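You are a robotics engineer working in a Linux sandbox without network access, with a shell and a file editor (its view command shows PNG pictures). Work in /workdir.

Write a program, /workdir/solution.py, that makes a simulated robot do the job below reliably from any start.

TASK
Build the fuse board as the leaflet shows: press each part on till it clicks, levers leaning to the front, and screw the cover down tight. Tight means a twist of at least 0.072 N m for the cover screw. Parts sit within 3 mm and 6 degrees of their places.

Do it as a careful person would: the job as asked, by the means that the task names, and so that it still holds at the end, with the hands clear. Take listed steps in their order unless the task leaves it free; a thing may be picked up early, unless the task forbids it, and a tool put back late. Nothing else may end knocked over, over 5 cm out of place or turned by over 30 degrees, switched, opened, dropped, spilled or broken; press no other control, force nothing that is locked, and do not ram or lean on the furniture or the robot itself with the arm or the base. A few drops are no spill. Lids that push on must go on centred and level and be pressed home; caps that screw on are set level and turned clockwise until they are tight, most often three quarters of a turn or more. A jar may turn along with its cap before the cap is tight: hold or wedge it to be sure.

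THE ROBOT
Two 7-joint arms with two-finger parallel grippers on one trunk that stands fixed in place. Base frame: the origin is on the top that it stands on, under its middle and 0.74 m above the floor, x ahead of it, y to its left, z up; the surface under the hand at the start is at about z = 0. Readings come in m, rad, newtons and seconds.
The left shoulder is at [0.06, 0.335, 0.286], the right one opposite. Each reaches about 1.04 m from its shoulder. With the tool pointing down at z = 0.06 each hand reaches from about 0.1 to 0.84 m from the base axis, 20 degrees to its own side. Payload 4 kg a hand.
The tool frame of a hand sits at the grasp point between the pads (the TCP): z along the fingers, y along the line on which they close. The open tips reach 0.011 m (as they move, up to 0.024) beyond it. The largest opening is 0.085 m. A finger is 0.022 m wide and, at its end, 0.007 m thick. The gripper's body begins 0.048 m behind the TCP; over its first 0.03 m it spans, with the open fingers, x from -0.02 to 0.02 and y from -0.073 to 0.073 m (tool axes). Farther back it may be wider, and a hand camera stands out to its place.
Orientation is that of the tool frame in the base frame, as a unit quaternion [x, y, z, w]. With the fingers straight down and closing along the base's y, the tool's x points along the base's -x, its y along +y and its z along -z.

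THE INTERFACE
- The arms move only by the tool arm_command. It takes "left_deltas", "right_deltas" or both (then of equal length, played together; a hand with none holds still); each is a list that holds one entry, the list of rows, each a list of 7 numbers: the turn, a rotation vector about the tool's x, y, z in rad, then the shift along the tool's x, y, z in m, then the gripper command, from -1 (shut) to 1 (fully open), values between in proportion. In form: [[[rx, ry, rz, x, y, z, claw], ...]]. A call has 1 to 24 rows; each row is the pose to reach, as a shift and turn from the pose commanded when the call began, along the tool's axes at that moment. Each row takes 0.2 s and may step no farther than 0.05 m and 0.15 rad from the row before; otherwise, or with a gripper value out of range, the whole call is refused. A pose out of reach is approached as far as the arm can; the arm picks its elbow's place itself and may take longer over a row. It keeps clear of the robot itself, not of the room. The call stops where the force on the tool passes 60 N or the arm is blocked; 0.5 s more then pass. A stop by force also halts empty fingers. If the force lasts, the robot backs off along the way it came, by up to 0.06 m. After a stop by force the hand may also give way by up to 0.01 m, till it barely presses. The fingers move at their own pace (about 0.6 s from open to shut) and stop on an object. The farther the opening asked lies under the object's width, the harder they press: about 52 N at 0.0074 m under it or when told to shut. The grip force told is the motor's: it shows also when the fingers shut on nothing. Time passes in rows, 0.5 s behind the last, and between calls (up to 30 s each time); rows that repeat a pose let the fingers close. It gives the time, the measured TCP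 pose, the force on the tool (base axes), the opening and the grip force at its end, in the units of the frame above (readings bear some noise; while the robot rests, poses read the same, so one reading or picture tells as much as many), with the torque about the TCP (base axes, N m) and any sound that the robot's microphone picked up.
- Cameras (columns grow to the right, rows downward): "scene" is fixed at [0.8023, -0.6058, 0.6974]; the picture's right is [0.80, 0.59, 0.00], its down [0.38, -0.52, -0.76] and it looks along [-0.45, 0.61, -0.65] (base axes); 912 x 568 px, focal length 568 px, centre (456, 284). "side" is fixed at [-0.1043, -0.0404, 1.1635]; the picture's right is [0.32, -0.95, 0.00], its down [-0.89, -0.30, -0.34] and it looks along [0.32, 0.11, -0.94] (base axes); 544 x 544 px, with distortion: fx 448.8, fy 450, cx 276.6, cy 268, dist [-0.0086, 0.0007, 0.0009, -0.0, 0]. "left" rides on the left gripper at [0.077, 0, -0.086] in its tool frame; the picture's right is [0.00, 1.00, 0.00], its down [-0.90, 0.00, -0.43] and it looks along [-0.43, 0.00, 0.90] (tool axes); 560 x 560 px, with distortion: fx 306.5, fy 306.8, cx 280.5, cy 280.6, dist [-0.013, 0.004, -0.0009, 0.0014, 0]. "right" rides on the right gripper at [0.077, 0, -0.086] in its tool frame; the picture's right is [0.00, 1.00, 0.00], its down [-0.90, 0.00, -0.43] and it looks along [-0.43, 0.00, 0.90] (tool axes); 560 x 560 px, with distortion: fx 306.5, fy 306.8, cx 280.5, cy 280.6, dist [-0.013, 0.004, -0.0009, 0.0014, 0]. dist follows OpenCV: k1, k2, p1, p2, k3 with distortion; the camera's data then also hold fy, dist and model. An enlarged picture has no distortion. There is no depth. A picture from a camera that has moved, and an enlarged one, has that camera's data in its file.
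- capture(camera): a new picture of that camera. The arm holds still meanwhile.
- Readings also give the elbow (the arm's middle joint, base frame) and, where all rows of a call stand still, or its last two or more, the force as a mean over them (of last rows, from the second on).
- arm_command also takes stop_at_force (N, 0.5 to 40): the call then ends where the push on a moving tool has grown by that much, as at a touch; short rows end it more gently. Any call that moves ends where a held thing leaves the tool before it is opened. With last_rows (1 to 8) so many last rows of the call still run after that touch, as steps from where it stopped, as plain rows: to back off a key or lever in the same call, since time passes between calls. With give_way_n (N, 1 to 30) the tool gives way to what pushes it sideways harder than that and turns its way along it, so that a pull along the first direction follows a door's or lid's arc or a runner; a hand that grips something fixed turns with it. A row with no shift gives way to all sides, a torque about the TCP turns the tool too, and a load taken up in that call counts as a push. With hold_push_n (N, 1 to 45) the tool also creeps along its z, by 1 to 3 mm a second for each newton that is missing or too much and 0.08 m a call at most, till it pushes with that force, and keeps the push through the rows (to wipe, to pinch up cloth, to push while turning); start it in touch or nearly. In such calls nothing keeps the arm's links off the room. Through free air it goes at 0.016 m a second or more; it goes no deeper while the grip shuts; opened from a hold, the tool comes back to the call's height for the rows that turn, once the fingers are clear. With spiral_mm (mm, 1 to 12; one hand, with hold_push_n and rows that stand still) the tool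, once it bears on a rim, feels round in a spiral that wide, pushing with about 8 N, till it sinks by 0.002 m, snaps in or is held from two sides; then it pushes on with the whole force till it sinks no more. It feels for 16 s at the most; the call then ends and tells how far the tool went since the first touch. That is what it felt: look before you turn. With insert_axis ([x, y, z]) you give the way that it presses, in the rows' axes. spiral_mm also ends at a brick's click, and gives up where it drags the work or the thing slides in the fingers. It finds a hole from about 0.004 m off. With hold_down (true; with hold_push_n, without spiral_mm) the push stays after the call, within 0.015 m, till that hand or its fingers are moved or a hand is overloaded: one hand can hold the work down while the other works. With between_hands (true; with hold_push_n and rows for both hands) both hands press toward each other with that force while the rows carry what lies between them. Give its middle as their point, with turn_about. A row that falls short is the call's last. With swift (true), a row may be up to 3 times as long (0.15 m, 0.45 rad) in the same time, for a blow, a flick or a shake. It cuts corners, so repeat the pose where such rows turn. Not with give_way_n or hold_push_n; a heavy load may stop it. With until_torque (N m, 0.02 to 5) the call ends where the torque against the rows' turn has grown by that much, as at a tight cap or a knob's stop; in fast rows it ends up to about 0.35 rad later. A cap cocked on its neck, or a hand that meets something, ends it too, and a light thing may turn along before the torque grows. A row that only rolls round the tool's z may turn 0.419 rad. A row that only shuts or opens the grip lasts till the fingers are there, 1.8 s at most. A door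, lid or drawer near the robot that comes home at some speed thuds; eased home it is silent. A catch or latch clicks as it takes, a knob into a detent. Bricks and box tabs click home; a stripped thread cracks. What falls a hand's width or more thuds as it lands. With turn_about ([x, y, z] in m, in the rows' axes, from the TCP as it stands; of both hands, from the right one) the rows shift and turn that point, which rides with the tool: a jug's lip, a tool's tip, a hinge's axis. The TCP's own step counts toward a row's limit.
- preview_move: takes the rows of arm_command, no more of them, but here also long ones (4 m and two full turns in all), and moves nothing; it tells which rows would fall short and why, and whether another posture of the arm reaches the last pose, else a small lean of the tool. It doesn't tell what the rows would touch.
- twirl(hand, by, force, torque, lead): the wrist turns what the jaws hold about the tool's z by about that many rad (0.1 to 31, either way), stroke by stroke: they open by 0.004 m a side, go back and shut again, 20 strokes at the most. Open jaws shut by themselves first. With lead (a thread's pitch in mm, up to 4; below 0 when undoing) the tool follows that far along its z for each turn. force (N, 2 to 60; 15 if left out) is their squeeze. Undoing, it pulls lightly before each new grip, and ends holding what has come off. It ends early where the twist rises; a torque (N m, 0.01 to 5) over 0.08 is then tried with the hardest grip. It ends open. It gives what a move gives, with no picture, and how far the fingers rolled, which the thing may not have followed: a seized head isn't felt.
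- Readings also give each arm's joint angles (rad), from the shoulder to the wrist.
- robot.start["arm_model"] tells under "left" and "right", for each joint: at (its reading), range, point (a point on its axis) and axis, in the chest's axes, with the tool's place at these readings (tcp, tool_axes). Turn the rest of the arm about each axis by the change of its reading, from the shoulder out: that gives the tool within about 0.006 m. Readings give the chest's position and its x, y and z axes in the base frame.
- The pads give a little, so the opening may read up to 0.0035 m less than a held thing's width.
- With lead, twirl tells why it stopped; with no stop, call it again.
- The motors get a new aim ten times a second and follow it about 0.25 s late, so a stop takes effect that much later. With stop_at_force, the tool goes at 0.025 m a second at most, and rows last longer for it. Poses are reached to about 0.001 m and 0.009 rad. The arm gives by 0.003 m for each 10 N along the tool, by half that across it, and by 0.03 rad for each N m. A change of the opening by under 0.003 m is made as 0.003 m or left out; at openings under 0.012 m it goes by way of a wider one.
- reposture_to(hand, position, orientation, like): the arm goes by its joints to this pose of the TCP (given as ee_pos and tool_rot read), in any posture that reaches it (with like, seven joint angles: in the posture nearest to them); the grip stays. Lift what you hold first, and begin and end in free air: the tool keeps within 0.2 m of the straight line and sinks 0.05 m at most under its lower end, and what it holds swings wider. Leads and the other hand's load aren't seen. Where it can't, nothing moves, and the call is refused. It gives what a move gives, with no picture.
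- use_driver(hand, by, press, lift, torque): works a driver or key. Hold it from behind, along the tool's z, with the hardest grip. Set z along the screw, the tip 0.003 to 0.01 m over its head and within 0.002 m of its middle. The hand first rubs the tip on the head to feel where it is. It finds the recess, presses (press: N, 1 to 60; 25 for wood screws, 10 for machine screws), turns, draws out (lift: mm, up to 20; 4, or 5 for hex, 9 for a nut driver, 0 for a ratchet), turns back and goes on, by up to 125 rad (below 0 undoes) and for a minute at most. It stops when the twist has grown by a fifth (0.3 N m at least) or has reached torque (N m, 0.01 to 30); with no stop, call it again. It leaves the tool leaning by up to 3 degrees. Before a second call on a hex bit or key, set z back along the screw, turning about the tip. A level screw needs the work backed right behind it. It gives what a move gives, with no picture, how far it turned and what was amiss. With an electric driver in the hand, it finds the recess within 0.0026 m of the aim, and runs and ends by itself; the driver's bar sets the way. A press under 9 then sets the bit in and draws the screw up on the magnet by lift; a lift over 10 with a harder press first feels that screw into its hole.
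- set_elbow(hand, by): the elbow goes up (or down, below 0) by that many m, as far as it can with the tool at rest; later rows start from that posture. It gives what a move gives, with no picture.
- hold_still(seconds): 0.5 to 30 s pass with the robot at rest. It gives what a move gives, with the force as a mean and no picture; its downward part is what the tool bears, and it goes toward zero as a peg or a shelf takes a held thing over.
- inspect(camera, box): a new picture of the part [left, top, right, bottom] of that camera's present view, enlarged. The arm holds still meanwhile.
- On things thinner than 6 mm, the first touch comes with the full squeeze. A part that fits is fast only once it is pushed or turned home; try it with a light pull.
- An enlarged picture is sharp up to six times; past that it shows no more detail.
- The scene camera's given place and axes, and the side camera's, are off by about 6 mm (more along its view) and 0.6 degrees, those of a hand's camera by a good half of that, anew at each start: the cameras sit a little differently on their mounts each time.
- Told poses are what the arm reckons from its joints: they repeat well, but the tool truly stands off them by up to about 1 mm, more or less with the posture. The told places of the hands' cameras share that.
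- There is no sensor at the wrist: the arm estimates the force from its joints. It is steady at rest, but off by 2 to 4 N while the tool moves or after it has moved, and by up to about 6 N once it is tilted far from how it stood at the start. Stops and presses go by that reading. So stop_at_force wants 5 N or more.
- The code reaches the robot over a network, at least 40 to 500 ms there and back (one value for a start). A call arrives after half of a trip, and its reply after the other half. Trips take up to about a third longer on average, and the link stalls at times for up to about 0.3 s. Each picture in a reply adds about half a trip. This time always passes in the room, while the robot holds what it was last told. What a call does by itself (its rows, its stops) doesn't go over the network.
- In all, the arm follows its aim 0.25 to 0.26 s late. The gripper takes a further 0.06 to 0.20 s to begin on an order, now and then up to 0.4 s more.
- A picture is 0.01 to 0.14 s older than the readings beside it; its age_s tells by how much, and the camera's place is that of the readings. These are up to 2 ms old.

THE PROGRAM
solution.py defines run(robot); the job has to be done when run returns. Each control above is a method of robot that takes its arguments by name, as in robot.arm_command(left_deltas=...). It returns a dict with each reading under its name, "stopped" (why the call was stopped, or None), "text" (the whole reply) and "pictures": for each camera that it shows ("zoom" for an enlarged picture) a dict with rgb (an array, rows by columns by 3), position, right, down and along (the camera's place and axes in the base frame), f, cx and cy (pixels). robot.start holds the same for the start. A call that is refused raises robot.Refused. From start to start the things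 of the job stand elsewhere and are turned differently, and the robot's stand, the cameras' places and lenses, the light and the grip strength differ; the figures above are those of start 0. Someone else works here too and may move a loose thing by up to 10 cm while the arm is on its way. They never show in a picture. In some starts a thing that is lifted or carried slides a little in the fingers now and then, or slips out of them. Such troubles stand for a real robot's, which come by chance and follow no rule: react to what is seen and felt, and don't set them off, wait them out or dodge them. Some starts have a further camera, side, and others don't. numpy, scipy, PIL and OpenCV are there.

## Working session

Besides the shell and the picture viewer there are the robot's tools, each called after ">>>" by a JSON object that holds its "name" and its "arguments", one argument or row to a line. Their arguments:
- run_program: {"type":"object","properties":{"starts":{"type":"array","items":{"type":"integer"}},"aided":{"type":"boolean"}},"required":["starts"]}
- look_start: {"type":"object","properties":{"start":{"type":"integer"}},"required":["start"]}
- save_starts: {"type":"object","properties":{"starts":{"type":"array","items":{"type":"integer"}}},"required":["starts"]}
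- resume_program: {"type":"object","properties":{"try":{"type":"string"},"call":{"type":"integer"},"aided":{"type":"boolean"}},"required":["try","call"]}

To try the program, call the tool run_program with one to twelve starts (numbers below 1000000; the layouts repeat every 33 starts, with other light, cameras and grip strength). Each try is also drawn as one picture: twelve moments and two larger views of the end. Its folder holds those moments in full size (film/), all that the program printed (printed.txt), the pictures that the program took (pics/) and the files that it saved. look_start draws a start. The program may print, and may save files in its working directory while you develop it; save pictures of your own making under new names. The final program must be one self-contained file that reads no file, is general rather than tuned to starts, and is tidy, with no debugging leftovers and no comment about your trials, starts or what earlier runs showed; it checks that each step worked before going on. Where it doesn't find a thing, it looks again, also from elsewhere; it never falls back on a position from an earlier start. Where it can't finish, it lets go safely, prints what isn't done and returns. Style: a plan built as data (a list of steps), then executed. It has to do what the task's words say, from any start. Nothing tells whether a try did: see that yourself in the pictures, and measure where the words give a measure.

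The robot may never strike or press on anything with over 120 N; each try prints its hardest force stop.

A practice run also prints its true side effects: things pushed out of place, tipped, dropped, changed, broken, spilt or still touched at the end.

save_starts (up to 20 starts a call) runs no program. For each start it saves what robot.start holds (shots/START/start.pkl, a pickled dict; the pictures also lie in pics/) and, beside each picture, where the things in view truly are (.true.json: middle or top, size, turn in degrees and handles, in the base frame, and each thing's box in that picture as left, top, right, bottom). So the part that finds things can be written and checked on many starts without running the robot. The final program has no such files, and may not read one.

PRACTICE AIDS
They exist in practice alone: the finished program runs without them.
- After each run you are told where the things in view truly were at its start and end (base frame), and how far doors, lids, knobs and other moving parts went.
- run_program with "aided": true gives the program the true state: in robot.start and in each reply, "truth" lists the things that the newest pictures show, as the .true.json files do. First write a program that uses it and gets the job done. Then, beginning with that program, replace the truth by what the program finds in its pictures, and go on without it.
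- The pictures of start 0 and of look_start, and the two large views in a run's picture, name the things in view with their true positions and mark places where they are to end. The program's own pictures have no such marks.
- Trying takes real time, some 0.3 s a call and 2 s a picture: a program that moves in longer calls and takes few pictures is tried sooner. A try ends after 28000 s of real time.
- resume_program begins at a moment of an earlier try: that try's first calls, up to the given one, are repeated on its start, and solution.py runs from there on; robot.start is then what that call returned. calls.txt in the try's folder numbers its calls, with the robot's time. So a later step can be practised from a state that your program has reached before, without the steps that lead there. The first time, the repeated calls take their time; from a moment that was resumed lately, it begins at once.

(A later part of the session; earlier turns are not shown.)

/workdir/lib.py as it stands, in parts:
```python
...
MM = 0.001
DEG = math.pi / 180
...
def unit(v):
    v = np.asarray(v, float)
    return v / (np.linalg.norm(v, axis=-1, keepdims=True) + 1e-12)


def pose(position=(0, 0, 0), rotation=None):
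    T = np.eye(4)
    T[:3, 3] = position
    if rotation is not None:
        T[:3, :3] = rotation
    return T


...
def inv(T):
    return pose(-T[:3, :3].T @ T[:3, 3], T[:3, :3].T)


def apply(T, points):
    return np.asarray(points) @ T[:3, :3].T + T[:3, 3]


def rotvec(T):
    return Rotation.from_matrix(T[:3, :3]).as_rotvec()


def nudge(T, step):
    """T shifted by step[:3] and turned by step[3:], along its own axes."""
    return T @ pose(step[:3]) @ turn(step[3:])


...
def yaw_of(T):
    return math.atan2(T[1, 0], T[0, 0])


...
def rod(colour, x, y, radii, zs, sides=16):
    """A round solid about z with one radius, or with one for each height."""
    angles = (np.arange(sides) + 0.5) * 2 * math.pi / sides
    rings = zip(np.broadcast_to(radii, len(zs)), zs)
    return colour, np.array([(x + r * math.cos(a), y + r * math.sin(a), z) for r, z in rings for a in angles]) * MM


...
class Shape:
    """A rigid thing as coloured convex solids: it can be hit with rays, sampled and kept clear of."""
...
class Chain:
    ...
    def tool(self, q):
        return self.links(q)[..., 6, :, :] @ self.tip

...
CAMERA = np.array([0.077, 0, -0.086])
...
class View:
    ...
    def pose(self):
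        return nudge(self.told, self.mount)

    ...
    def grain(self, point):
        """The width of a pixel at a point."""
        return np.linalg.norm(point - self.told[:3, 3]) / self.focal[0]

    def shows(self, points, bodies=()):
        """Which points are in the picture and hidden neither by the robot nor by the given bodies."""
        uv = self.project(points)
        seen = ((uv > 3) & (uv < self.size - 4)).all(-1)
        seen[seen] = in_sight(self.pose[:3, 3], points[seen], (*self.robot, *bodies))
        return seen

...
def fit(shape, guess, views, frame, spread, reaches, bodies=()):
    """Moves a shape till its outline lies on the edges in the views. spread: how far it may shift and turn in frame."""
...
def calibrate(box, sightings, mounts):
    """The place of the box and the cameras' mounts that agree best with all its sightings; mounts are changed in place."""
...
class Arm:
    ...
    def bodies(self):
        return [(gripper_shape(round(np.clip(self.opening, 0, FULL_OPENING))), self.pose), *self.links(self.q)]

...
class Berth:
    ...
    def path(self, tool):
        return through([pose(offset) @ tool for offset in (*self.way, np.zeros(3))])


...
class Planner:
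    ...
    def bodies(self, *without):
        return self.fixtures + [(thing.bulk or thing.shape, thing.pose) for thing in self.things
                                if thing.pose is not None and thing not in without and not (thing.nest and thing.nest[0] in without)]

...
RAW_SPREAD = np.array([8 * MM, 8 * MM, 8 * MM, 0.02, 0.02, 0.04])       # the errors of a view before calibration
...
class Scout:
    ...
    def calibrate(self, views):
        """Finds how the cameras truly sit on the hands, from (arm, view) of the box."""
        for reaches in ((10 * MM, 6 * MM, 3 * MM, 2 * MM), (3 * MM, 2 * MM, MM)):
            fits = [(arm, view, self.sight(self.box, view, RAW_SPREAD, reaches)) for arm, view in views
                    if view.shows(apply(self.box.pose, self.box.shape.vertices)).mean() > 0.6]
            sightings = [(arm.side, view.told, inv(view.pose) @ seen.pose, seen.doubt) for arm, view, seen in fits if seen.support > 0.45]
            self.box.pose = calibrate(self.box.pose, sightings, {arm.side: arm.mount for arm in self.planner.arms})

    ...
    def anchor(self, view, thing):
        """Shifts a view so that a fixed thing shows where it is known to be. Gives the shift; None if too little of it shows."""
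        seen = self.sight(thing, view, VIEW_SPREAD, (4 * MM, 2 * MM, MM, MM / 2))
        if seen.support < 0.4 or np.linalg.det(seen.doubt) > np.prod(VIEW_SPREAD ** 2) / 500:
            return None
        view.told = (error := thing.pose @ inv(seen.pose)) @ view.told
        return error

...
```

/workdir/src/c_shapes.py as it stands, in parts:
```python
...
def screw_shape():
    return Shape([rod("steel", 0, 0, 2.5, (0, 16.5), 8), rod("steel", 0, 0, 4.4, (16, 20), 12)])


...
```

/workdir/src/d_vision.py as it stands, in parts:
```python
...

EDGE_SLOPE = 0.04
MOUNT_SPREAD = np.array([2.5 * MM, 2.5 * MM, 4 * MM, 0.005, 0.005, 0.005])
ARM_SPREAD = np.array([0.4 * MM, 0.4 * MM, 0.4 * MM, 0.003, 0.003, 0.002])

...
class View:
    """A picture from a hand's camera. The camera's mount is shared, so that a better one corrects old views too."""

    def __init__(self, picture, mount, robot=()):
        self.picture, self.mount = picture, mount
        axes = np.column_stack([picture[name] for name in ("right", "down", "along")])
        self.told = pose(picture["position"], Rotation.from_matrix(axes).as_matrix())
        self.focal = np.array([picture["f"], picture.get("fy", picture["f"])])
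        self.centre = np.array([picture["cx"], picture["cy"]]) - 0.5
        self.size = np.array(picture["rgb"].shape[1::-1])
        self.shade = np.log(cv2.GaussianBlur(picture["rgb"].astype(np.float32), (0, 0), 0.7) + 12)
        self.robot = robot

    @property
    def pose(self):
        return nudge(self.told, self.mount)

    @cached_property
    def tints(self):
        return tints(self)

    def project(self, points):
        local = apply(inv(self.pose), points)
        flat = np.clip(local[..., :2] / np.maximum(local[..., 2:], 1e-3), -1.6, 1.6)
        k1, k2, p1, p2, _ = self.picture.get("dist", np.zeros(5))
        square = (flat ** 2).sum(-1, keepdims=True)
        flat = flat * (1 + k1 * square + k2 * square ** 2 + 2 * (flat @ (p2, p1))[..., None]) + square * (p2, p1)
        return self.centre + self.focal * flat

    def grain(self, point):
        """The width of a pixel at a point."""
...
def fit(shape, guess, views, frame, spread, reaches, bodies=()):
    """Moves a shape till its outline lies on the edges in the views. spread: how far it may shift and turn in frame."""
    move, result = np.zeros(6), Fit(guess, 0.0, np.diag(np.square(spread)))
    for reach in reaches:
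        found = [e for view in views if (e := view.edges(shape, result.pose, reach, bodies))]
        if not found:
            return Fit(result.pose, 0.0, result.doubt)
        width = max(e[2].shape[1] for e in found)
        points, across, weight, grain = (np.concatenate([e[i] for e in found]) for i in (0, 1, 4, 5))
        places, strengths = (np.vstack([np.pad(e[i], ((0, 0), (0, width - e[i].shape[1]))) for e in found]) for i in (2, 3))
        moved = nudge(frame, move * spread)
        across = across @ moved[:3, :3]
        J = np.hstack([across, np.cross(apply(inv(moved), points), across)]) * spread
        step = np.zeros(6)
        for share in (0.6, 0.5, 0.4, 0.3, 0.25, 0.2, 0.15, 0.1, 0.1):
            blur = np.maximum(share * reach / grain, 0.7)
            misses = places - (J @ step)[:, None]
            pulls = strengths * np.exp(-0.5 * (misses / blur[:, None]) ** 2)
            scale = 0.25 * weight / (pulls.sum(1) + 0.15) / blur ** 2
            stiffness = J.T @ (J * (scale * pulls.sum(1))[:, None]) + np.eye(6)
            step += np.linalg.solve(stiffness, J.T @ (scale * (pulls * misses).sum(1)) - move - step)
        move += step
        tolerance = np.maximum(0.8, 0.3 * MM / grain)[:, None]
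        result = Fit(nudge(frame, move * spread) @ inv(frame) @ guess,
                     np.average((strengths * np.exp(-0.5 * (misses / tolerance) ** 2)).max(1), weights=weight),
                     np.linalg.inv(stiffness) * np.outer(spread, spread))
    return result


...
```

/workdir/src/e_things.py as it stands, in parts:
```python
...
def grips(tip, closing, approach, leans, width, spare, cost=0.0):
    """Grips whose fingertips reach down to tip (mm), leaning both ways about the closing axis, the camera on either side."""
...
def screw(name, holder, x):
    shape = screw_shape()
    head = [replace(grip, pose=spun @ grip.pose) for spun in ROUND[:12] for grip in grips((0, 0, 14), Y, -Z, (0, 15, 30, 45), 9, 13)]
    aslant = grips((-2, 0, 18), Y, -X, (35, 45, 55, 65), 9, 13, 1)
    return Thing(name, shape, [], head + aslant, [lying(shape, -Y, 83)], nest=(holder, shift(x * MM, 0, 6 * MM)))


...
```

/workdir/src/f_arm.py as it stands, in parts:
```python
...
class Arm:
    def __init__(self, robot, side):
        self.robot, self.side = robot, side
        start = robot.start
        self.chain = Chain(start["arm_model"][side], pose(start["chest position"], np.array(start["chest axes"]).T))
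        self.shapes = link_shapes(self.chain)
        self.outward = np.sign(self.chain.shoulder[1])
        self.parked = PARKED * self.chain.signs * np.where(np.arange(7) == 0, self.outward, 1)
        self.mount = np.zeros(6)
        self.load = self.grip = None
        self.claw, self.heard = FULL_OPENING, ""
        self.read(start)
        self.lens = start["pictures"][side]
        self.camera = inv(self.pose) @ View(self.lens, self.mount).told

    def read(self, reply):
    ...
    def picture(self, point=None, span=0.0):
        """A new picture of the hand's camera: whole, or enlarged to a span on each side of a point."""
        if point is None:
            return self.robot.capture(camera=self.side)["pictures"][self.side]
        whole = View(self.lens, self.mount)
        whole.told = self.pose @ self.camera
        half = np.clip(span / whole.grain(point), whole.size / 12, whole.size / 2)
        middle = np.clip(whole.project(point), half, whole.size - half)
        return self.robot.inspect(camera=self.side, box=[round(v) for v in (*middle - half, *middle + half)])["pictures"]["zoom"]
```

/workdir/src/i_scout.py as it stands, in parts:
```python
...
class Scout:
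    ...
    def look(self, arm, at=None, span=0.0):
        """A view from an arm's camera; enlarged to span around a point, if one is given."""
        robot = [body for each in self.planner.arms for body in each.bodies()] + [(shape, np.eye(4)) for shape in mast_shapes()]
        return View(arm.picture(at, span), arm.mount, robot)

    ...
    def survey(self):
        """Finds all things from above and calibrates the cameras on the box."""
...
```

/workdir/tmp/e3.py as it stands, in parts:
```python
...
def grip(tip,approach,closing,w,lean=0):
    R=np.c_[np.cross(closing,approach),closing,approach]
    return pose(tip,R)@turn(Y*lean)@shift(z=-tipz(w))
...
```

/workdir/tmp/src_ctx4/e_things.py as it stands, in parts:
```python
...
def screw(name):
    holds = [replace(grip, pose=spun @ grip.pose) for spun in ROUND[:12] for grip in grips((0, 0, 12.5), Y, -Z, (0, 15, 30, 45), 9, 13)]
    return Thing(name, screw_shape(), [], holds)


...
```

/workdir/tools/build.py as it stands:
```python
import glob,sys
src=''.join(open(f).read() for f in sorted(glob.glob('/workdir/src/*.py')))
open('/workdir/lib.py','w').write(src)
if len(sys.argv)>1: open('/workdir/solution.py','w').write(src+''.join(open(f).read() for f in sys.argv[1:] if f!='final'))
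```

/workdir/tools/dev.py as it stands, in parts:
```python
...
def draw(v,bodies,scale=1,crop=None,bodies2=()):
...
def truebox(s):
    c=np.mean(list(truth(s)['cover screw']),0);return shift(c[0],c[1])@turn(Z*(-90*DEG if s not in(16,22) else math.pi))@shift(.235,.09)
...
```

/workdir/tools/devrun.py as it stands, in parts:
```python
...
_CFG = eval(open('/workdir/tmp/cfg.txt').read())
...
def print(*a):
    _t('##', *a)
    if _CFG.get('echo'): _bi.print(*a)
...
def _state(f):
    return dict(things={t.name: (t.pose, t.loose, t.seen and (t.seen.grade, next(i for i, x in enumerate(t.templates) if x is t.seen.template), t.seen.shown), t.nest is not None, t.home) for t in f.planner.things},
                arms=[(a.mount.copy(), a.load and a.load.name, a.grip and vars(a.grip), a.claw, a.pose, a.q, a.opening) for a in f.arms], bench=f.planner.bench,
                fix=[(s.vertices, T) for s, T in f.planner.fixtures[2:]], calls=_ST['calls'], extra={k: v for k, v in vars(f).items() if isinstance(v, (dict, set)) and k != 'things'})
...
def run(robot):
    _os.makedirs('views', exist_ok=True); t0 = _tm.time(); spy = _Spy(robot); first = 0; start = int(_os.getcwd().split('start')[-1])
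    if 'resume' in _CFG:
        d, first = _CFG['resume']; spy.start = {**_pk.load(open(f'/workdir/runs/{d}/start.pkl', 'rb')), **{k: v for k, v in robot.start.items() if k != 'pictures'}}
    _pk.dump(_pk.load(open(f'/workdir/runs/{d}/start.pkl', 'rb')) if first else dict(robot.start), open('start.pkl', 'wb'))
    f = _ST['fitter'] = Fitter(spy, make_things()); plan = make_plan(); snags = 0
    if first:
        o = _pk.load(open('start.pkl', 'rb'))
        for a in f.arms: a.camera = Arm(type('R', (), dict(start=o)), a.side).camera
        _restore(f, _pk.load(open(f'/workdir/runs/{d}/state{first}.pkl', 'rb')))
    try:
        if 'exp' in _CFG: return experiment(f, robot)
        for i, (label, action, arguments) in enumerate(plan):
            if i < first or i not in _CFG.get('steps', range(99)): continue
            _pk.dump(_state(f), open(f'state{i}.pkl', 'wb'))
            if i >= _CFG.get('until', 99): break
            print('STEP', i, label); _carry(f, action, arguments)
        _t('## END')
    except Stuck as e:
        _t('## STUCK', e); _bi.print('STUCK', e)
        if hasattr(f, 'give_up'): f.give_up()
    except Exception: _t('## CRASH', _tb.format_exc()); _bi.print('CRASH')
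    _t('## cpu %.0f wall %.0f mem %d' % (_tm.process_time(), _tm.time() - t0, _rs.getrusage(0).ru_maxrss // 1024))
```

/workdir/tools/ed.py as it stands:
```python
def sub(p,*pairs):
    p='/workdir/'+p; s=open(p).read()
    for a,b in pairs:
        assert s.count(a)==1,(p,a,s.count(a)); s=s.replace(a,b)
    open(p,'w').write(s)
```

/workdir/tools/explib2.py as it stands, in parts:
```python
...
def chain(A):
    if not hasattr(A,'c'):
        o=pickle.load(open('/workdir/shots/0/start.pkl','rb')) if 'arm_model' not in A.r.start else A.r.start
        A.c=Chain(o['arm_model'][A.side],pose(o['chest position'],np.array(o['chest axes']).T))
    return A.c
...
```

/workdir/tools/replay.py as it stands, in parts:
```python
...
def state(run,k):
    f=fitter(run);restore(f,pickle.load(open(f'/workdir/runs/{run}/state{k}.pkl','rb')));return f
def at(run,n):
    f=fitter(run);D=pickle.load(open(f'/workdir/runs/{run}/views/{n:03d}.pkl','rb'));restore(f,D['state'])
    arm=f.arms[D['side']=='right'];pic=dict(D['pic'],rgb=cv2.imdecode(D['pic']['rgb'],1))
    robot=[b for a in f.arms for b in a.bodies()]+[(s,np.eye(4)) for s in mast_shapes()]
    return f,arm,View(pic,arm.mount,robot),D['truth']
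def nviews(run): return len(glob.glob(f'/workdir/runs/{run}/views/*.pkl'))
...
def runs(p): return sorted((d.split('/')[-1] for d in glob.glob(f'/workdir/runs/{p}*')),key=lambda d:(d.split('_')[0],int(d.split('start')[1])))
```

```bash
cd /workdir; cat runs/032_start0/trace.txt | sed -e 's/  */ /g' -e 's/\[ /[/g'
```

```text
[0 0s] 0 | ee[-0.1 -0.2 0. ] fk[0.1 0.2 0.06] cam[-0.1 -0.14 -0. ] | ee[-0.1 -0.2 0. ] fk[0.1 0.2 0.06] cam[-0.1 -0.14 -0. ] | ee[-0.1 -0.2 0. ] fk[0.1 0.2 0.06] cam[-0.1 -0.13 -0. ]
[0 0s] 0.1 | ee[-0.41 0.28 -0.48] fk[0.16 -0.08 -0.66] cam[-0.61 -0.03 -0.36] | ee[-0.81 0.08 -0.18] fk[-0.67 -0.33 0.04] cam[-0.64 -0.11 -0.2 ] | ee[-0.81 0.08 -0.18] fk[-0.67 -0.33 0.04] cam[-0.64 -0.11 -0.2 ]
[0 0s] 0.03 | ee[-0.23 0.26 -0.56] fk[0.22 0.14 -0.55] cam[-0.1 -0.25 -0.62] | ee[-0.13 0.16 -0.26] fk[0.18 -0.11 -0.11] cam[-0.17 -0.33 -0.49] | ee[-0.13 0.16 -0.36] fk[0.18 -0.11 -0.11] cam[-0.16 -0.33 -0.49]
[0 0s] 0.03 | ee[0.12 0.09 -0.14] fk[0.01 0. -0.15] cam[-0.38 -0.22 -0.14] | ee[0.32 0.19 0.06] fk[0.65 0.22 0.39] cam[-0.32 -0.21 -0.18] | ee[0.32 0.19 0.06] fk[0.65 0.22 0.39] cam[-0.32 -0.21 -0.18]
[0 0s] 0.01 | ee[-0.22 -0.09 0.03] fk[-0.23 -0.52 -0.12] cam[-0.25 -0.52 -0.1 ] | ee[-0.32 0.01 0.03] fk[0.17 -0.05 -0.12] cam[-0.33 -0.4 0.02] | ee[-0.32 0.01 0.03] fk[0.17 -0.05 -0.12] cam[-0.33 -0.4 0.02]
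[0 0s] 0.003 | ee[-0.43 0.13 0.15] fk[0.14 -0.01 0.3 ] cam[-0.03 -0.27 -0.36] | ee[-0.33 0.03 -0.25] fk[0.15 -0.01 -0.09] cam[0.05 -0.16 -0.27] | ee[-0.33 0.03 -0.25] fk[0.15 -0.01 -0.09] cam[0.05 -0.17 -0.37]
[0 0s] 0.003 | ee[0.12 -0.43 0.07] fk[0.32 0.27 0.42] cam[-0.22 -0.57 -0.06] | ee[-0.08 -0.33 -0.03] fk[-0.33 0.07 -0.11] cam[-0.29 -0.57 0.06] | ee[-0.08 -0.33 -0.03] fk[-0.33 0.07 -0.11] cam[-0.3 -0.57 0.05]
[0 0s] 0.001 | ee[0.05 0.29 -0.52] fk[0.33 0.58 -0.1 ] cam[-0.08 0.25 -0.55] | ee[-0.05 0.29 -0.42] fk[0.33 0.58 -0.1 ] cam[-0.17 0.26 -0.54] | ee[-0.05 0.29 -0.42] fk[-0.31 0.37 -0.63] cam[-0.17 0.26 -0.54]
[0 0s] 0.001 | ee[-0.17 0.06 -0.37] fk[0.14 0.07 -0.45] cam[-0.3 -0.13 -0.4 ] | ee[-0.27 0.16 -0.47] fk[0.14 0.07 -0.45] cam[-0.39 -0.14 -0.4 ] | ee[-0.27 0.16 -0.47] fk[0.14 0.07 -0.45] cam[-0.39 -0.14 -0.4 ]
[0 0s] 0.0005 | ee[-0.67 -0.04 -0.26] fk[-0.27 -0.14 -0.24] cam[-0.8 -0.34 -0.19] | ee[-0.67 -0.04 -0.26] fk[-0.27 -0.14 -0.24] cam[-0.8 -0.34 -0.19] | ee[-0.67 -0.04 -0.26] fk[-0.27 -0.14 -0.24] cam[-0.8 -0.34 -0.19]
[0 0s] 0.0005 | ee[-0.24 0.19 -0.19] fk[0.17 0.09 -0.16] cam[-0.36 -0.11 -0.11] | ee[-0.24 0.19 -0.19] fk[0.17 0.09 -0.16] cam[-0.36 -0.11 -0.11] | ee[-0.24 0.19 -0.19] fk[0.17 0.09 -0.16] cam[-0.36 -0.11 -0.11]
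[0 0s] 0.03 | ee[-0.53 -0.76 -0.46] fk[-0.45 -0.6 -0.61] cam[-0.41 -0.86 -0.25] | ee[-0.23 -0.66 -0.26] fk[-0.46 -0.21 -0.81] cam[-0.27 -0.85 -0.29] | ee[-0.23 -0.66 -0.26] fk[-0.46 -0.21 -0.81] cam[-0.27 -0.85 -0.29]
[0 0s] 0.001 | ee[-0.03 -0.51 -0.37] fk[-0.36 -0.09 -0.71] cam[0.04 -0.52 -0.19] | ee[-0.03 -0.51 -0.37] fk[-0.36 -0.09 -0.71] cam[-0.06 -0.51 -0.29] | ee[-0.03 -0.51 -0.37] fk[-0.36 -0.09 -0.71] cam[-0.06 -0.51 -0.29]
```

```bash
cd /workdir; cat > tmp/b4.py <<'E'
import sys; sys.path.insert(0,'/workdir/tools')
from replay import *
run='027_start0'
for n in range(0,nviews(run)):
    f,arm,v,T=at(run,n)
    if arm.side=='right' and (n%3==0):
        D=inv(arm.pose)@v.told
        print(n,(arm.pose[:3,3]*1000).round(),'yaw %4.0f tilt %3.0f op %2.0f'%(yaw_of(arm.pose)/DEG,np.degrees(np.arccos(-arm.pose[2,2])),arm.opening),D[:3,3]*1000, 'base',arm.pose[:3,:3]@(D[:3,3]-CAMERA)*1000,'fk',(arm.chain.tool(arm.q)-arm.pose)[:3,3]*1000)
E
python tmp/b4.py
```

```text
0 [ 438. -368.   84.] yaw -114 tilt  45 op 60 [ 76.99  -0.49 -87.52] base [ 0.02 -1.18  1.07] fk [0.23 0.27 0.11]
9 [305. 109. 175.] yaw   90 tilt   0 op 45 [ 75.38   0.4  -86.81] base [ 0.41 -1.62  0.81] fk [ 0.13 -0.39 -0.16]
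12 [306. 107. 153.] yaw   90 tilt   1 op 52 [ 75.48   0.5  -86.62] base [ 0.5  -1.5   0.65] fk [-0.1  -0.2  -0.43]
15 [304. 144. 175.] yaw   90 tilt   0 op 45 [ 75.55  -0.05 -87.01] base [-0.07 -1.44  1.02] fk [-0.06  0.12  0.06]
18 [305. 138.  94.] yaw   90 tilt   1 op 45 [ 75.77   0.31 -86.98] base [ 0.3  -1.23  0.98] fk [-0.15  0.16 -0.05]
24 [ 492. -140.   84.] yaw  -66 tilt  45 op 60 [ 77.12   0.24 -87.76] base [ 0.34 -1.31  1.15] fk [-0.01 -0.23 -0.69]
27 [ 496. -157.   85.] yaw  -91 tilt  45 op 60 [ 77.29  -0.3  -87.77] base [ 0.27 -1.46  1.05] fk [-0.75  0.35 -0.03]
30 [499. -75. 136.] yaw  -91 tilt  45 op 60 [ 79.22  -0.35 -85.44] base [ 0.33 -1.97  1.19] fk [ 0.45 -0.56  0.36]
33 [306. 164. 175.] yaw   90 tilt   1 op 45 [ 75.67   0.45 -86.96] base [ 0.44 -1.34  0.94] fk [-0.82  0.35 -0.02]
36 [305. 160.  94.] yaw   90 tilt   0 op 45 [ 75.29   0.29 -86.88] base [ 0.28 -1.71  0.87] fk [ 0.55 -0.45 -0.35]
42 [ 278. -133.  133.] yaw   95 tilt   0 op 60 [ 75.38   0.42 -86.9 ] base [ 0.57 -1.57  0.9 ] fk [0.54 0.62 0.4 ]
45 [306. 198. 176.] yaw   90 tilt   0 op 45 [ 75.25   0.81 -86.61] base [ 0.81 -1.74  0.62] fk [0.81 0.35 0.34]
51 [304. 192.  99.] yaw   90 tilt   1 op 45 [ 75.33   0.65 -87.29] base [ 0.64 -1.65  1.32] fk [0.21 0.07 0.18]
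57 [304. 216. 174.] yaw   90 tilt   1 op 45 [ 75.52   0.08 -86.96] base [ 0.08 -1.47  0.98] fk [-1.15  0.55 -0.54]
60 [306. 210.  93.] yaw   90 tilt   1 op 45 [ 75.2    0.47 -87.16] base [ 0.47 -1.79  1.19] fk [ 0.57 -0.3  -0.01]
72 [166. 157. 148.] yaw   96 tilt  51 op 85 [ 75.64   1.48 -86.91] base [ 0.39 -1.47  1.59] fk [-0.5   0.11  0.  ]
81 [424. 144. 154.] yaw  104 tilt  41 op 85 [ 75.87  -0.87 -88.17] base [ 0.78 -2.07  1.37] fk [ 0.32  0.11 -0.19]
87 [424. 144. 154.] yaw  104 tilt  41 op 85 [ 75.65  -0.92 -88.17] base [ 0.78 -2.27  1.27] fk [ 0.32  0.11 -0.19]
90 [144. -12. 134.] yaw   64 tilt   0 op 60 [ 75.79   0.63 -87.05] base [ 0.03 -1.37  1.05] fk [-0.18  0.04 -0.16]
93 [304. 269. 174.] yaw   90 tilt   0 op 45 [ 75.59   0.72 -86.74] base [ 0.72 -1.41  0.75] fk [0.09 0.28 0.23]
99 [304. 263.  94.] yaw   90 tilt   0 op 45 [ 74.91   1.11 -86.52] base [ 1.12 -2.08  0.54] fk [0.28 0.04 0.89]
105 [305. 262. 139.] yaw   90 tilt   1 op 52 [ 75.65  -0.08 -86.35] base [-0.08 -1.35  0.37] fk [ 0.41  0.1  -0.47]
108 [439.  -5. 135.] yaw  114 tilt nan op 45 [ 75.73   0.09 -87.1 ] base [ 0.61 -1.12  1.1 ] fk [ 0.13 -0.16 -0.51]
114 [305. 281. 148.] yaw   90 tilt   1 op 53 [ 75.92   1.01 -87.55] base [ 1.   -1.05  1.58] fk [-0.32 -0.19 -0.9 ]
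120 [330. -40.  96.] yaw  -30 tilt   0 op 20 [ 77.93   0.69 -86.59] base [ 0.46 -1.07  0.58] fk [0.02 0.39 0.26]
123 [252. 212. 137.] yaw   90 tilt   0 op 10 [ 75.72   0.38 -87.17] base [ 0.38 -1.29  1.16] fk [-0.29  0.14 -0.5 ]
129 [253. 214.  98.] yaw   90 tilt   1 op 10 [ 75.64   0.48 -86.74] base [ 0.48 -1.35  0.75] fk [-0.07  0.34  0.24]
141 [432. 107. 194.] yaw  105 tilt  41 op 85 [ 76.06  -0.4  -87.46] base [ 0.71 -1.44  0.77] fk [ 0.82 -0.38 -0.3 ]
144 [226. 395. 107.] yaw   90 tilt  15 op  9 [ 75.45   0.28 -87.01] base [ 0.27 -1.76  0.57] fk [0.07 0.18 0.32]/workdir/tmp/b4.py:8: RuntimeWarning: invalid value encountered in arccos
  print(n,(arm.pose[:3,3]*1000).round(),'yaw %4.0f tilt %3.0f op %2.0f'%(yaw_of(arm.pose)/DEG,np.degrees(np.arccos(-arm.pose[2,2])),arm.opening),D[:3,3]*1000, 'base',arm.pose[:3,:3]@(D[:3,3]-CAMERA)*1000,'fk',(arm.chain.tool(arm.q)-arm.pose)[:3,3]*1000)
```

```bash
cd /workdir; for d in runs/02[2-5]*; do echo -n "$(basename $d):$(ls $d/views 2>/dev/null | wc -l) "; done; echo; cat > tmp/b5.py <<'E'
import sys; sys.path.insert(0,'/workdir/tools')
from replay import *
import lib
NOM=pose(CAMERA,np.column_stack([(0,1,0),unit((-0.9,0,-0.43)),unit((-0.43,0,0.9))]))
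for run in runs(sys.argv[1]):
    f=state(run,1); box=f.box.pose.copy(); mounts={a.side:a.mount.copy() for a in f.arms}
    S=[];off={'left':[],'right':[]}
    for n in range(nviews(run)):
        f,arm,v,T=at(run,n)
        off[arm.side].append((arm.pose,v.told))
        if n>14: continue
        f.box.pose=box; arm.mount[:]=mounts[arm.side]
        if v.shows(apply(box,f.box.shape.vertices)).mean()>0.6:
            seen=fit(f.box.shape,box,[v],box,RAW_SPREAD,(3*MM,2*MM,MM))
            if seen.support>0.45: S.append((arm.side,v.told,inv(v.pose)@seen.pose,seen.doubt))
    B={};txt=''
    for s,L in off.items():
        A=np.vstack([np.hstack([np.eye(3),P[:3,:3]]) for P,_ in L]); y=np.concatenate([C[:3,3]-apply(P,CAMERA) for P,C in L])
        x=np.linalg.solve(A.T@A+np.diag([0,0,0,1,1,1])*.3,A.T@y)
        y2=np.concatenate([rotvec(C@inv(P@NOM)) for P,C in L]); x2=np.linalg.solve(A.T@A+np.diag([1,1,1,0,0,0])*.3,A.T@y2)
        B[s]=x[:3]; txt+=f' {s[0]} b{x[:3]*1000} t{x[3:]*1000} sd{np.std(A@x-y)*1000:.2f} rb{x2[:3]*1000} rt{x2[3:]*1000}\n'
    print(run,len(S),'\n'+txt,end='')
    tb=truebox(int(run.split('start')[1]))
    for k in (0,1):
        SS=[(s,pose(-k*B[s])@t,a,d) for s,t,a,d in S]; M={s:m.copy() for s,m in mounts.items()}
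        b=calibrate(box,SS,M)
        E=np.array([(inv(b)@nudge(t,M[s])@a)[:3,3] for s,t,a,d in SS])
        print('   ',k,'rms',np.sqrt((E**2).mean(0))*1000,'box',(b-tb)[:2,3]*1000,M['left'][:3]*1000,M['right'][:3]*1000)
E
python tmp/b5.py 022 2>&1 | sed -e 's/  */ /g' -e 's/\[ /[/g'
```

```text
022_start0:39 022_start1:52 022_start10:18 022_start13:38 022_start14:99 022_start2:60 022_start4:115 022_start6:18 023_start0:0 024_start0:8 024_start1:8 024_start10:8 024_start13:8 024_start14:8 024_start2:8 024_start4:8 024_start6:8 025_start0:67 
022_start0 11 
 l b[0.17 0.86 -0.98] t[-0.02 0.04 -0.33] sd0.26 rb[0.36 0.51 -0.93] rt[-0.02 0.59 0.22]
 r b[0.29 -1.38 0.76] t[-0.1 -0.04 -0.1 ] sd0.23 rb[-0.22 0.39 -1.12] rt[0.16 1.03 0.24]
 0 rms [0.92 0.74 0.97] box [0.65 0.07] [1.2 1.06 1.19] [0.89 1.87 6.35]
 1 rms [0.7 0.64 0.94] box [0.36 0.07] [1.07 0.66 2.04] [0.53 2.49 5.78]
022_start1 12 
 l b[0.58 0.98 -1.55] t[-0.31 -0.1 -0.54] sd0.25 rb[-0.84 -1.8 -0.84] rt[0.03 0.85 -0.73]
 r b[-0.21 -2.03 1.07] t[-0.19 -0.03 -0.03] sd0.21 rb[-0.78 -1.64 0.01] rt[0.09 0.77 -0.09]
 0 rms [1.42 0.91 1.74] box [1.64 -1.11] [-1.59 -0.73 3.07] [0.78 -3.36 -2.78]
 1 rms [1.1 0.75 1.83] box [1.5 -0.32] [-1.88 -0.85 4.62] [0.64 -2.78 -3.7 ]
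022_start2 11 
 l b[0.07 -1.02 -1.07] t[-0.22 -0.02 -0.21] sd0.22 rb[0.47 -0.39 0.04] rt[0.06 0.79 -0.22]
 r b[-0.69 1.7 0.93] t[-0.17 0.04 -0.1 ] sd0.18 rb[0.72 -0. 0.32] rt[0.12 0.85 0.24]
 0 rms [1.12 0.62 0.67] box [-0.6 0.77] [1.44 -0.89 -5.21] [0.66 -0.29 -1.22]
 1 rms [0.53 0.3 0.45] box [-0.21 0.33] [0.91 -1.77 -4.4 ] [0.5 -0.4 -2.18]
022_start4 10 
 l b[-0.67 0.18 -1.04] t[-0.3 -0.01 -0.41] sd0.24 rb[-0.36 -2.32 1. ] rt[-0.09 0.99 0.15]
 r b[1.4 0.24 0.73] t[-0.18 0.05 -0.1 ] sd0.23 rb[-0.54 -2.44 1.06] rt[0.16 0.87 0.03]
 0 rms [0.46 0.79 0.6 ] box [1.81 0.28] [-0.81 2.27 -4.12] [1.87 1. 5.81]
 1 rms [0.47 0.35 0.61] box [1.37 0.05] [-0.42 1.88 -3.1 ] [2.15 1.27 5.13]
022_start6 12 
 l b[-0.24 -0.83 -1.11] t[-0.25 -0.13 -0.42] sd0.23 rb[0.81 0.97 0.21] rt[-0.56 1.1 -0.55]
 r b[-0.01 1.28 1.23] t[-0.06 -0.02 0.4 ] sd0.24 rb[0.85 0.76 0.65] rt[-0.21 0.82 -0.15]
 0 rms [0.94 0.62 1.12] box [-0.05 0.58] [-1.25 -0.99 -2.66] [-0.22 0.89 3.88]
 1 rms [0.67 0.54 1.16] box [0.05 0.32] [-0.98 -1.19 -1.6 ] [-0.11 1.09 2.69]
022_start10 12 
 l b[0.35 1.1 -1.38] t[-0.15 -0.02 -0.52] sd0.18 rb[-0.22 -0.05 -0.67] rt[0.2 0.92 0.19]
 r b[0.09 -1.61 1.06] t[-0.21 -0.12 0.1 ] sd0.19 rb[-0.45 0.34 -0.21] rt[-0.43 0.57 0.29]
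 0 rms [0.84 0.36 0.85] box [0.5 -0.36] [0.53 4.34 3.46] [-1.95 -2.84 -2.96]
 1 rms [0.6 0.37 0.99] box [0.21 -0.1 ] [0.54 3.81 4.76] [-2.34 -2.16 -3.84]
Traceback (most recent call last):
 File "/workdir/tmp/b5.py", line 6, in <module>
 f=state(run,1); box=f.box.pose.copy(); mounts={a.side:a.mount.copy() for a in f.arms}
 File "/workdir/tools/replay.py", line 18, in state
 f=fitter(run);restore(f,pickle.load(open(f'/workdir/runs/{run}/state{k}.pkl','rb')));return f
 ~~~~^^^^^^^^^^^^^^^^^^^^^^^^^^^^^^^^^^^^^^^^^^
FileNotFoundError: [Errno 2] No such file or directory: '/workdir/runs/022_start13/state1.pkl'
```

```bash
cd /workdir; cat > tmp/ed1.py <<'E'
import sys; sys.path.insert(0,'/workdir/tools')
from ed import sub
sub('src/d_vision.py',
('''    def __init__(self, picture, mount, robot=()):
        self.picture, self.mount = picture, mount
        axes = np.column_stack([picture[name] for name in ("right", "down", "along")])
        self.told = pose(picture["position"], Rotation.from_matrix(axes).as_matrix())
''','''    def __init__(self, picture, told, mount, robot=()):
        self.picture, self.told, self.mount, self.robot = picture, told, mount, robot
'''),
('''        self.shade = np.log(cv2.GaussianBlur(picture["rgb"].astype(np.float32), (0, 0), 0.7) + 12)
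        self.robot = robot

''','''
    @cached_property
    def shade(self):
        return np.log(cv2.GaussianBlur(self.picture["rgb"].astype(np.float32), (0, 0), 0.7) + 12)

'''),
('''EDGE_SLOPE = 0.04
''','''EDGE_SLOPE = 0.04
SIZE_SPREAD = 0.4 * MM              # by how much a thing may be larger or smaller than its shape
'''),
('''        moved = nudge(frame, move * spread)
        across = across @ moved[:3, :3]
        J = np.hstack([across, np.cross(apply(inv(moved), points), across)]) * spread
        step = np.zeros(6)
''','''        swell = (across * (points - apply(result.pose, shape.middle))).sum(1) * SIZE_SPREAD / shape.radius
        moved = nudge(frame, move * spread)
        across = across @ moved[:3, :3]
        J = np.column_stack([np.hstack([across, np.cross(apply(inv(moved), points), across)]) * spread, swell])
        step = np.zeros(7)
'''),
('''[:, None]) + np.eye(6)
            step += np.linalg.solve(stiffness, J.T @ (scale * (pulls * misses).sum(1)) - move - step)
        move += step
''','''[:, None]) + np.eye(7)
            step += np.linalg.solve(stiffness, J.T @ (scale * (pulls * misses).sum(1)) - np.append(move, 0) - step)
        move += step[:6]
'''),
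('np.linalg.inv(stiffness) * np.outer','np.linalg.inv(stiffness)[:6, :6] * np.outer'))
sub('src/f_arm.py',
('''        self.camera = inv(self.pose) @ View(self.lens, self.mount).told
''','''        axes = np.column_stack([self.lens[name] for name in ("right", "down", "along")])
        self.camera = inv(self.pose) @ pose(self.lens["position"], Rotation.from_matrix(axes).as_matrix())
'''),
('''        whole = View(self.lens, self.mount)
        whole.told = self.pose @ self.camera
''','''        whole = View(self.lens, self.pose @ self.camera, self.mount)
'''))
sub('src/i_scout.py',('View(arm.picture(at, span), arm.mount, robot)','View(arm.picture(at, span), arm.pose @ arm.camera, arm.mount, robot)'))
sub('tools/replay.py',('View(pic,arm.mount,robot)','View(pic,arm.pose@arm.camera,arm.mount,robot)'))
sub('src/c_shapes.py',('''    return Shape([rod("steel", 0, 0, 2.5, (0, 16.5), 8), rod("steel", 0, 0, 4.4, (16, 20), 12)])''',
'''    return Shape([rod("steel", 0, 0, 2.45, (0, 15), 12), rod("steel", 0, 0, (4.4, 4.4, 3.5), (14.7, 17.7, 20), 16)])'''))
sub('src/e_things.py',('grips((0, 0, 14), Y, -Z','grips((0, 0, 12.5), Y, -Z'))
E
python tmp/ed1.py
cat > tmp/x8.py <<'E'

def experiment(f, robot):
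    f.survey(); _pk.dump(_state(f), open('state1.pkl','wb'))
E
echo "dict(steps=[0,13,14],until=15)" > tmp/cfg.txt; python - <<'E'
import sys; sys.path.insert(0,'/workdir/tools')
from ed import sub
sub('tools/devrun.py',("            if i < first or i not in _CFG.get('steps', range(99)): continue\n            _pk.dump(_state(f), open(f'state{i}.pkl', 'wb'))\n",
"            if i < first: continue\n            _pk.dump(_state(f), open(f'state{i}.pkl', 'wb'))\n            if i not in _CFG.get('steps', range(99)): continue\n"))
E
python tools/build.py tools/devrun.py
```

```text
(no output)
```

>>> {"name": "run_program", "arguments": {
  "starts": [0],
  "aided": true
}}

```text
start 0: the program ran to its end; ended at 289 s after 181 calls; force stops 0; side effects: none; picture: runs/033_start0/film.png
truly, at the start (base frame, m): fuse board cover middle [0.384, 0.505, 0.025], turned 88.0 degrees; blank module middle [0.442, -0.008, 0.036], turned -65.0 degrees; green breaker middle [0.142, -0.018, 0.041], turned -115.0 degrees; yellow breaker middle [0.206, -0.271, 0.041], turned -95.0 degrees; grey breaker middle [0.24, -0.212, 0.041], turned -66.0 degrees; blue breaker middle [0.255, -0.07, 0.041], turned -110.0 degrees; purple breaker middle [0.279, -0.138, 0.041], turned -84.0 degrees; earth leakage trip middle [0.479, -0.109, 0.018], turned -103.0 degrees; surge module middle [0.431, -0.243, 0.037], turned -104.0 degrees; main isolator middle [0.451, -0.336, 0.018], turned -152.0 degrees; busbar middle [0.157, 0.599, 0.01], turned -113.0 degrees; green terminal bar middle [0.267, -0.368, 0.008], turned -2.0 degrees; blue terminal bar middle [0.016, -0.146, 0.008], turned -44.0 degrees; cover screw middle [0.225, 0.442, 0.016], turned -90.0 degrees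; cover screw middle [0.225, 0.398, 0.016], turned -90.0 degrees; green screwdriver middle [0.478, 0.198, 0.015], turned -91.0 degrees
truly, at the end (base frame, m): fuse board cover middle [0.316, 0.185, 0.065], turned -90.0 degrees; blank module middle [0.442, -0.008, 0.036], turned -65.0 degrees; green breaker middle [0.142, -0.018, 0.041], turned -115.0 degrees; yellow breaker middle [0.206, -0.271, 0.041], turned -95.0 degrees; grey breaker middle [0.24, -0.212, 0.041], turned -66.0 degrees; blue breaker middle [0.255, -0.07, 0.041], turned -110.0 degrees; purple breaker middle [0.279, -0.138, 0.041], turned -84.0 degrees; earth leakage trip middle [0.479, -0.109, 0.018], turned -103.0 degrees; surge module middle [0.431, -0.243, 0.037], turned -104.0 degrees; main isolator middle [0.451, -0.336, 0.018], turned -152.0 degrees; busbar middle [0.157, 0.599, 0.01], turned -113.0 degrees; green terminal bar middle [0.267, -0.368, 0.008], turned -2.0 degrees; blue terminal bar middle [0.016, -0.146, 0.008], turned -44.0 degrees; cover screw middle [0.225, 0.442, 0.016], turned -90.0 degrees; cover screw middle [0.319, 0.315, 0.086], turned -60.0 degrees; green screwdriver middle [0.478, 0.198, 0.015], turned -91.0 degrees
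```

```bash
cd /workdir; grep "cal\|STEP\|gauge\|in hand\|helper\|##" runs/033_start0/trace.txt | sed -e 's/  */ /g' -e 's/\[ /[/g' | cut -c1-200 | head -70
```

```text
[0 0s] ## STEP 0 find everything
[21 36s] cal [316.1 183.6] [2.7 0.6 1.1 -0.5 -0.8 2. ] [3.5 1.9 4.7 -7.8 3.4 3.9]
[43 102s] cal [315.4 185.4] [0.5 1.4 1.1 -0.5 -0.1 -1.4] [1.7 1.8 6.5 -9. 0.9 5.1]
[43 102s] ## STEP 13 put on the cover
[54 131s] in hand 0.4s cover support 0.79 [-0.1 0.7 -0. ] [-0.1 -0.2 0.1]
[58 140s] in hand 0.4s cover support 0.83 [-0.1 0.7 -0.1] [0. -0.3 0.2]
[60 148s] helper ('right', array([-0.3, -0.6, -0.8]))
[61 148s] in hand 0.4s cover support 0.82 [-0.1 0.7 -0. ] [0. -0.3 0.2]
[62 148s] gauge 0.82 [-0.7 0.3 61.4] [-0.1 0.2 0.2] anch [-0.7 -0.8 -0.7] [-0.3 0.3 0.3] true [-0.6 0.6 62. ]
[69 158s] in hand 0.4s cover support 0.83 [-0.1 0.7 -0. ] [-0. -0.3 0.1]
[70 158s] gauge 0.83 [-0.3 0. 5. ] [0.5 0.2 0.3] anch [-0.8 -0.4 -0.7] [-0.8 0. 0.3] true [0.4 -0.4 5. ]
[74 164s] in hand 0.4s cover support 0.84 [-0.1 0.7 -0. ] [-0. -0.3 0.1]
[75 164s] gauge 0.83 [-0.5 0.3 3.9] [-0. 0.3 0.2] anch [-1. -0.1 -0.2] [-0.8 -0. 0.3] true [-0.6 -0.4 3. ]
[80 170s] in hand 0.4s cover support 0.83 [-0.1 0.7 -0. ] [-0. -0.3 0.1]
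[81 170s] gauge 0.82 [0.2 0.2 3.6] [-0. -0.1 0.1] anch [-1.1 -0.3 0.1] [-0.7 -0. 0.3] true [0.4 -0.4 3. ]
[86 177s] ## seat 0.83 [0.2 0.4 -0.4] [0.1 0.1 0.1] anch [-0.5 -0.2 -0.7] [-0.8 0.1 0.1] true [0.4 0.6 0. ]
[86 177s] ## STEP 14 set the left screw in its hole
[96 202s] in hand 0.1s left screw support 0.86 [1.1 0.6 0.5] [-0.4 0.3 0.1]
[98 204s] in hand 0.1s left screw support 0.85 [-0.5 0.7 1.3] [-0.6 3.2 -0.2]
[100 210s] helper ('left', array([-0.6, 0.2, -0.8]))
[101 210s] in hand 0.1s left screw support 0.84 [0.1 0.9 1.3] [-1.1 2.8 -0.3]
[102 210s] gauge 0.71 [-0.5 -1.2 38.6] [0.2 -3. -0.3] anch [-0.3 -0.3 0. ] [-0.8 -1. -0.9]
[109 219s] in hand 0.1s left screw support 0.80 [1.1 1.8 -2. ] [-2. 3.8 -0.5]
[110 219s] gauge 0.72 [1.5 0. 10.8] [-0.6 -0.6 -0. ] anch [0. 0.5 0.7] [0.6 -1.2 -1.4]
[114 223s] in hand 0.1s left screw support 0.78 [0.3 2.6 -0.4] [-2.4 2.3 -0.4]
[115 223s] gauge 0.72 [0.7 -0.5 13. ] [-0.6 0.5 -0.1] anch [0. 0.2 0.5] [0.3 -1.2 -1.4]
[117 225s] in hand 0.1s left screw support 0.78 [0.5 2.3 -1.2] [-3.3 0.3 -0.7]
[118 225s] gauge 0.73 [-1.1 -0.4 10.7] [-1.2 0.8 -0.2] anch [-0.1 0.3 0.3] [0.4 -1.2 -1.5]
[124 232s] in hand 0.1s left screw support 0.75 [-0.8 2.7 -0.5] [-3.5 0.5 -0.9]
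[125 232s] gauge 0.71 [-0.6 -2.8 15.7] [-1.1 0.6 -0. ] anch [0. 0.5 0.5] [0.5 -1.3 -1.5]
[130 238s] in hand 0.1s left screw support 0.78 [-1.1 3.5 1.9] [-3.3 -0.5 -0.8]
[131 238s] gauge 0.74 [-0.1 0.3 11.4] [0.4 0.6 0. ] anch [0.2 0.2 0.3] [-0.7 -1.1 -0.9]
[134 242s] in hand 0.1s left screw support 0.75 [-1.6 3.8 1.1] [-3.6 -1.9 -0.7]
[135 242s] gauge 0.71 [-0.6 -0.3 10.3] [-0.5 1.8 0.1] anch [0.2 0. 0.5] [0.6 -1.3 -1.5]
[138 245s] in hand 0.1s left screw support 0.78 [-2.7 4.3 0.4] [-3.2 -1.1 -0.8]
[139 245s] gauge 0.69 [1.4 1.2 10. ] [0.3 -0.6 0.1] anch [0. 0.4 0.4] [0.5 -1.3 -1.4]
[145 252s] in hand 0.1s left screw support 0.78 [0.6 4.8 0.2] [-3.9 -1.1 -0.8]
[146 252s] gauge 0.73 [0.3 0.6 8.9] [-0. -0.8 -0.2] anch [0.1 0.1 0.2] [-0.8 -1. -0.8]
[152 260s] in hand 0.1s left screw support 0.77 [-0.7 4.1 -3.8] [-4.2 0.7 -1.1]
[153 260s] gauge 0.72 [-0.1 0.8 14.8] [0.1 -1. -0.3] anch [0.1 0. 0.3] [0.6 -1.3 -1.4]
[159 266s] in hand 0.1s left screw support 0.79 [1.4 3.6 -1.8] [-4.3 -0.8 -1. ]
[160 266s] gauge 0.76 [3.3 0.5 8.2] [-1.7 0.8 -0.2] anch [0.2 0.3 0.8] [0.4 -1.2 -1.3]
[163 269s] in hand 0.1s left screw support 0.79 [4.4 3.9 -3.9] [-5.1 -3.8 -1.2]
[164 269s] gauge 0.78 [0.5 -1.8 10.3] [-1.8 1.3 0.2] anch [-0.2 0.4 0.4] [0.4 -1.3 -1.4]
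[170 276s] in hand 0.1s left screw support 0.78 [5.3 4.8 -5.7] [-5.9 -4.6 -1.5]
[171 276s] gauge 0.78 [-0.7 -0.4 9.1] [-0.4 0.8 -0.3] anch [0.1 0.5 0.6] [-0.9 -0.9 -0.4]
[175 281s] in hand 0.1s left screw support 0.82 [5. 5. -8.7] [-5.4 -4. -1.4]
[176 281s] gauge 0.77 [-0.8 0.1 11.4] [0.9 -0.4 0. ] anch [0.2 0.5 1. ] [-0.9 -0.9 -0.2]
[181 288s] ## seat 0.60 [-3.5 -0.3 0.3] [0.1 -0.7 -0. ] anch [0.2 0.2 0.3] [0.6 -1.3 -1.3]
[181 288s] ## END
[181 288s] ## cpu 50 wall 397 mem 319
```

```bash
cd /workdir; grep "look" runs/033_start0/trace.txt | awk '$1>="[94" || length($1)>3' | sed -n 1,16p | tr '\n' ' '; cat > tmp/b2.py <<'E'
import sys; sys.path.insert(0,'/workdir/tools')
from replay import *
ims=[]
run=sys.argv[1]
f,arm,v,T=at(run,int(sys.argv[2]));G=inv(arm.grip.pose)
for n in sys.argv[2:]:
    f,arm,v,T=at(run,int(n)); w=[a for a in f.arms if a.load][0]
    t=w.load; P=w.pose@G; c=f.things['cover']
    if w is not arm or 1: e=f.scout.anchor(v,c)
    v.picture['rgb']=(255*(v.picture['rgb']/255.)**0.7).astype(np.uint8)
    ims.append(draw(v,[(t.shape,P),(c.shape,c.pose)],v.grain(t.middle)/0.08e-3,(apply(P,(0,0,.004)),250),[w.bodies()[0]]))
ims+=[ims[0]*0]*(-len(ims)%3)
cv2.imwrite('tmp/o.png',np.vstack([np.hstack(ims[i:i+3]) for i in range(0,len(ims),3)]))
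E
python tmp/b2.py 033_start0 30 32 33 34 35 38
```

```text
[96 202s]   look right 29 [98 204s]   look right 30 [101 210s]   look right 31 [102 210s]   look left 32 [109 219s]   look right 33 [110 219s]   look left 34 [114 223s]   look right 35 [115 223s]   look left 36 [117 225s]   look right 37 [118 225s]   look left 38 [124 232s]   look right 39 [125 232s]   look left 40 [130 238s]   look right 41 [131 238s]   look left 42 [134 242s]   look right 43 [135 242s]   look left 44 
```

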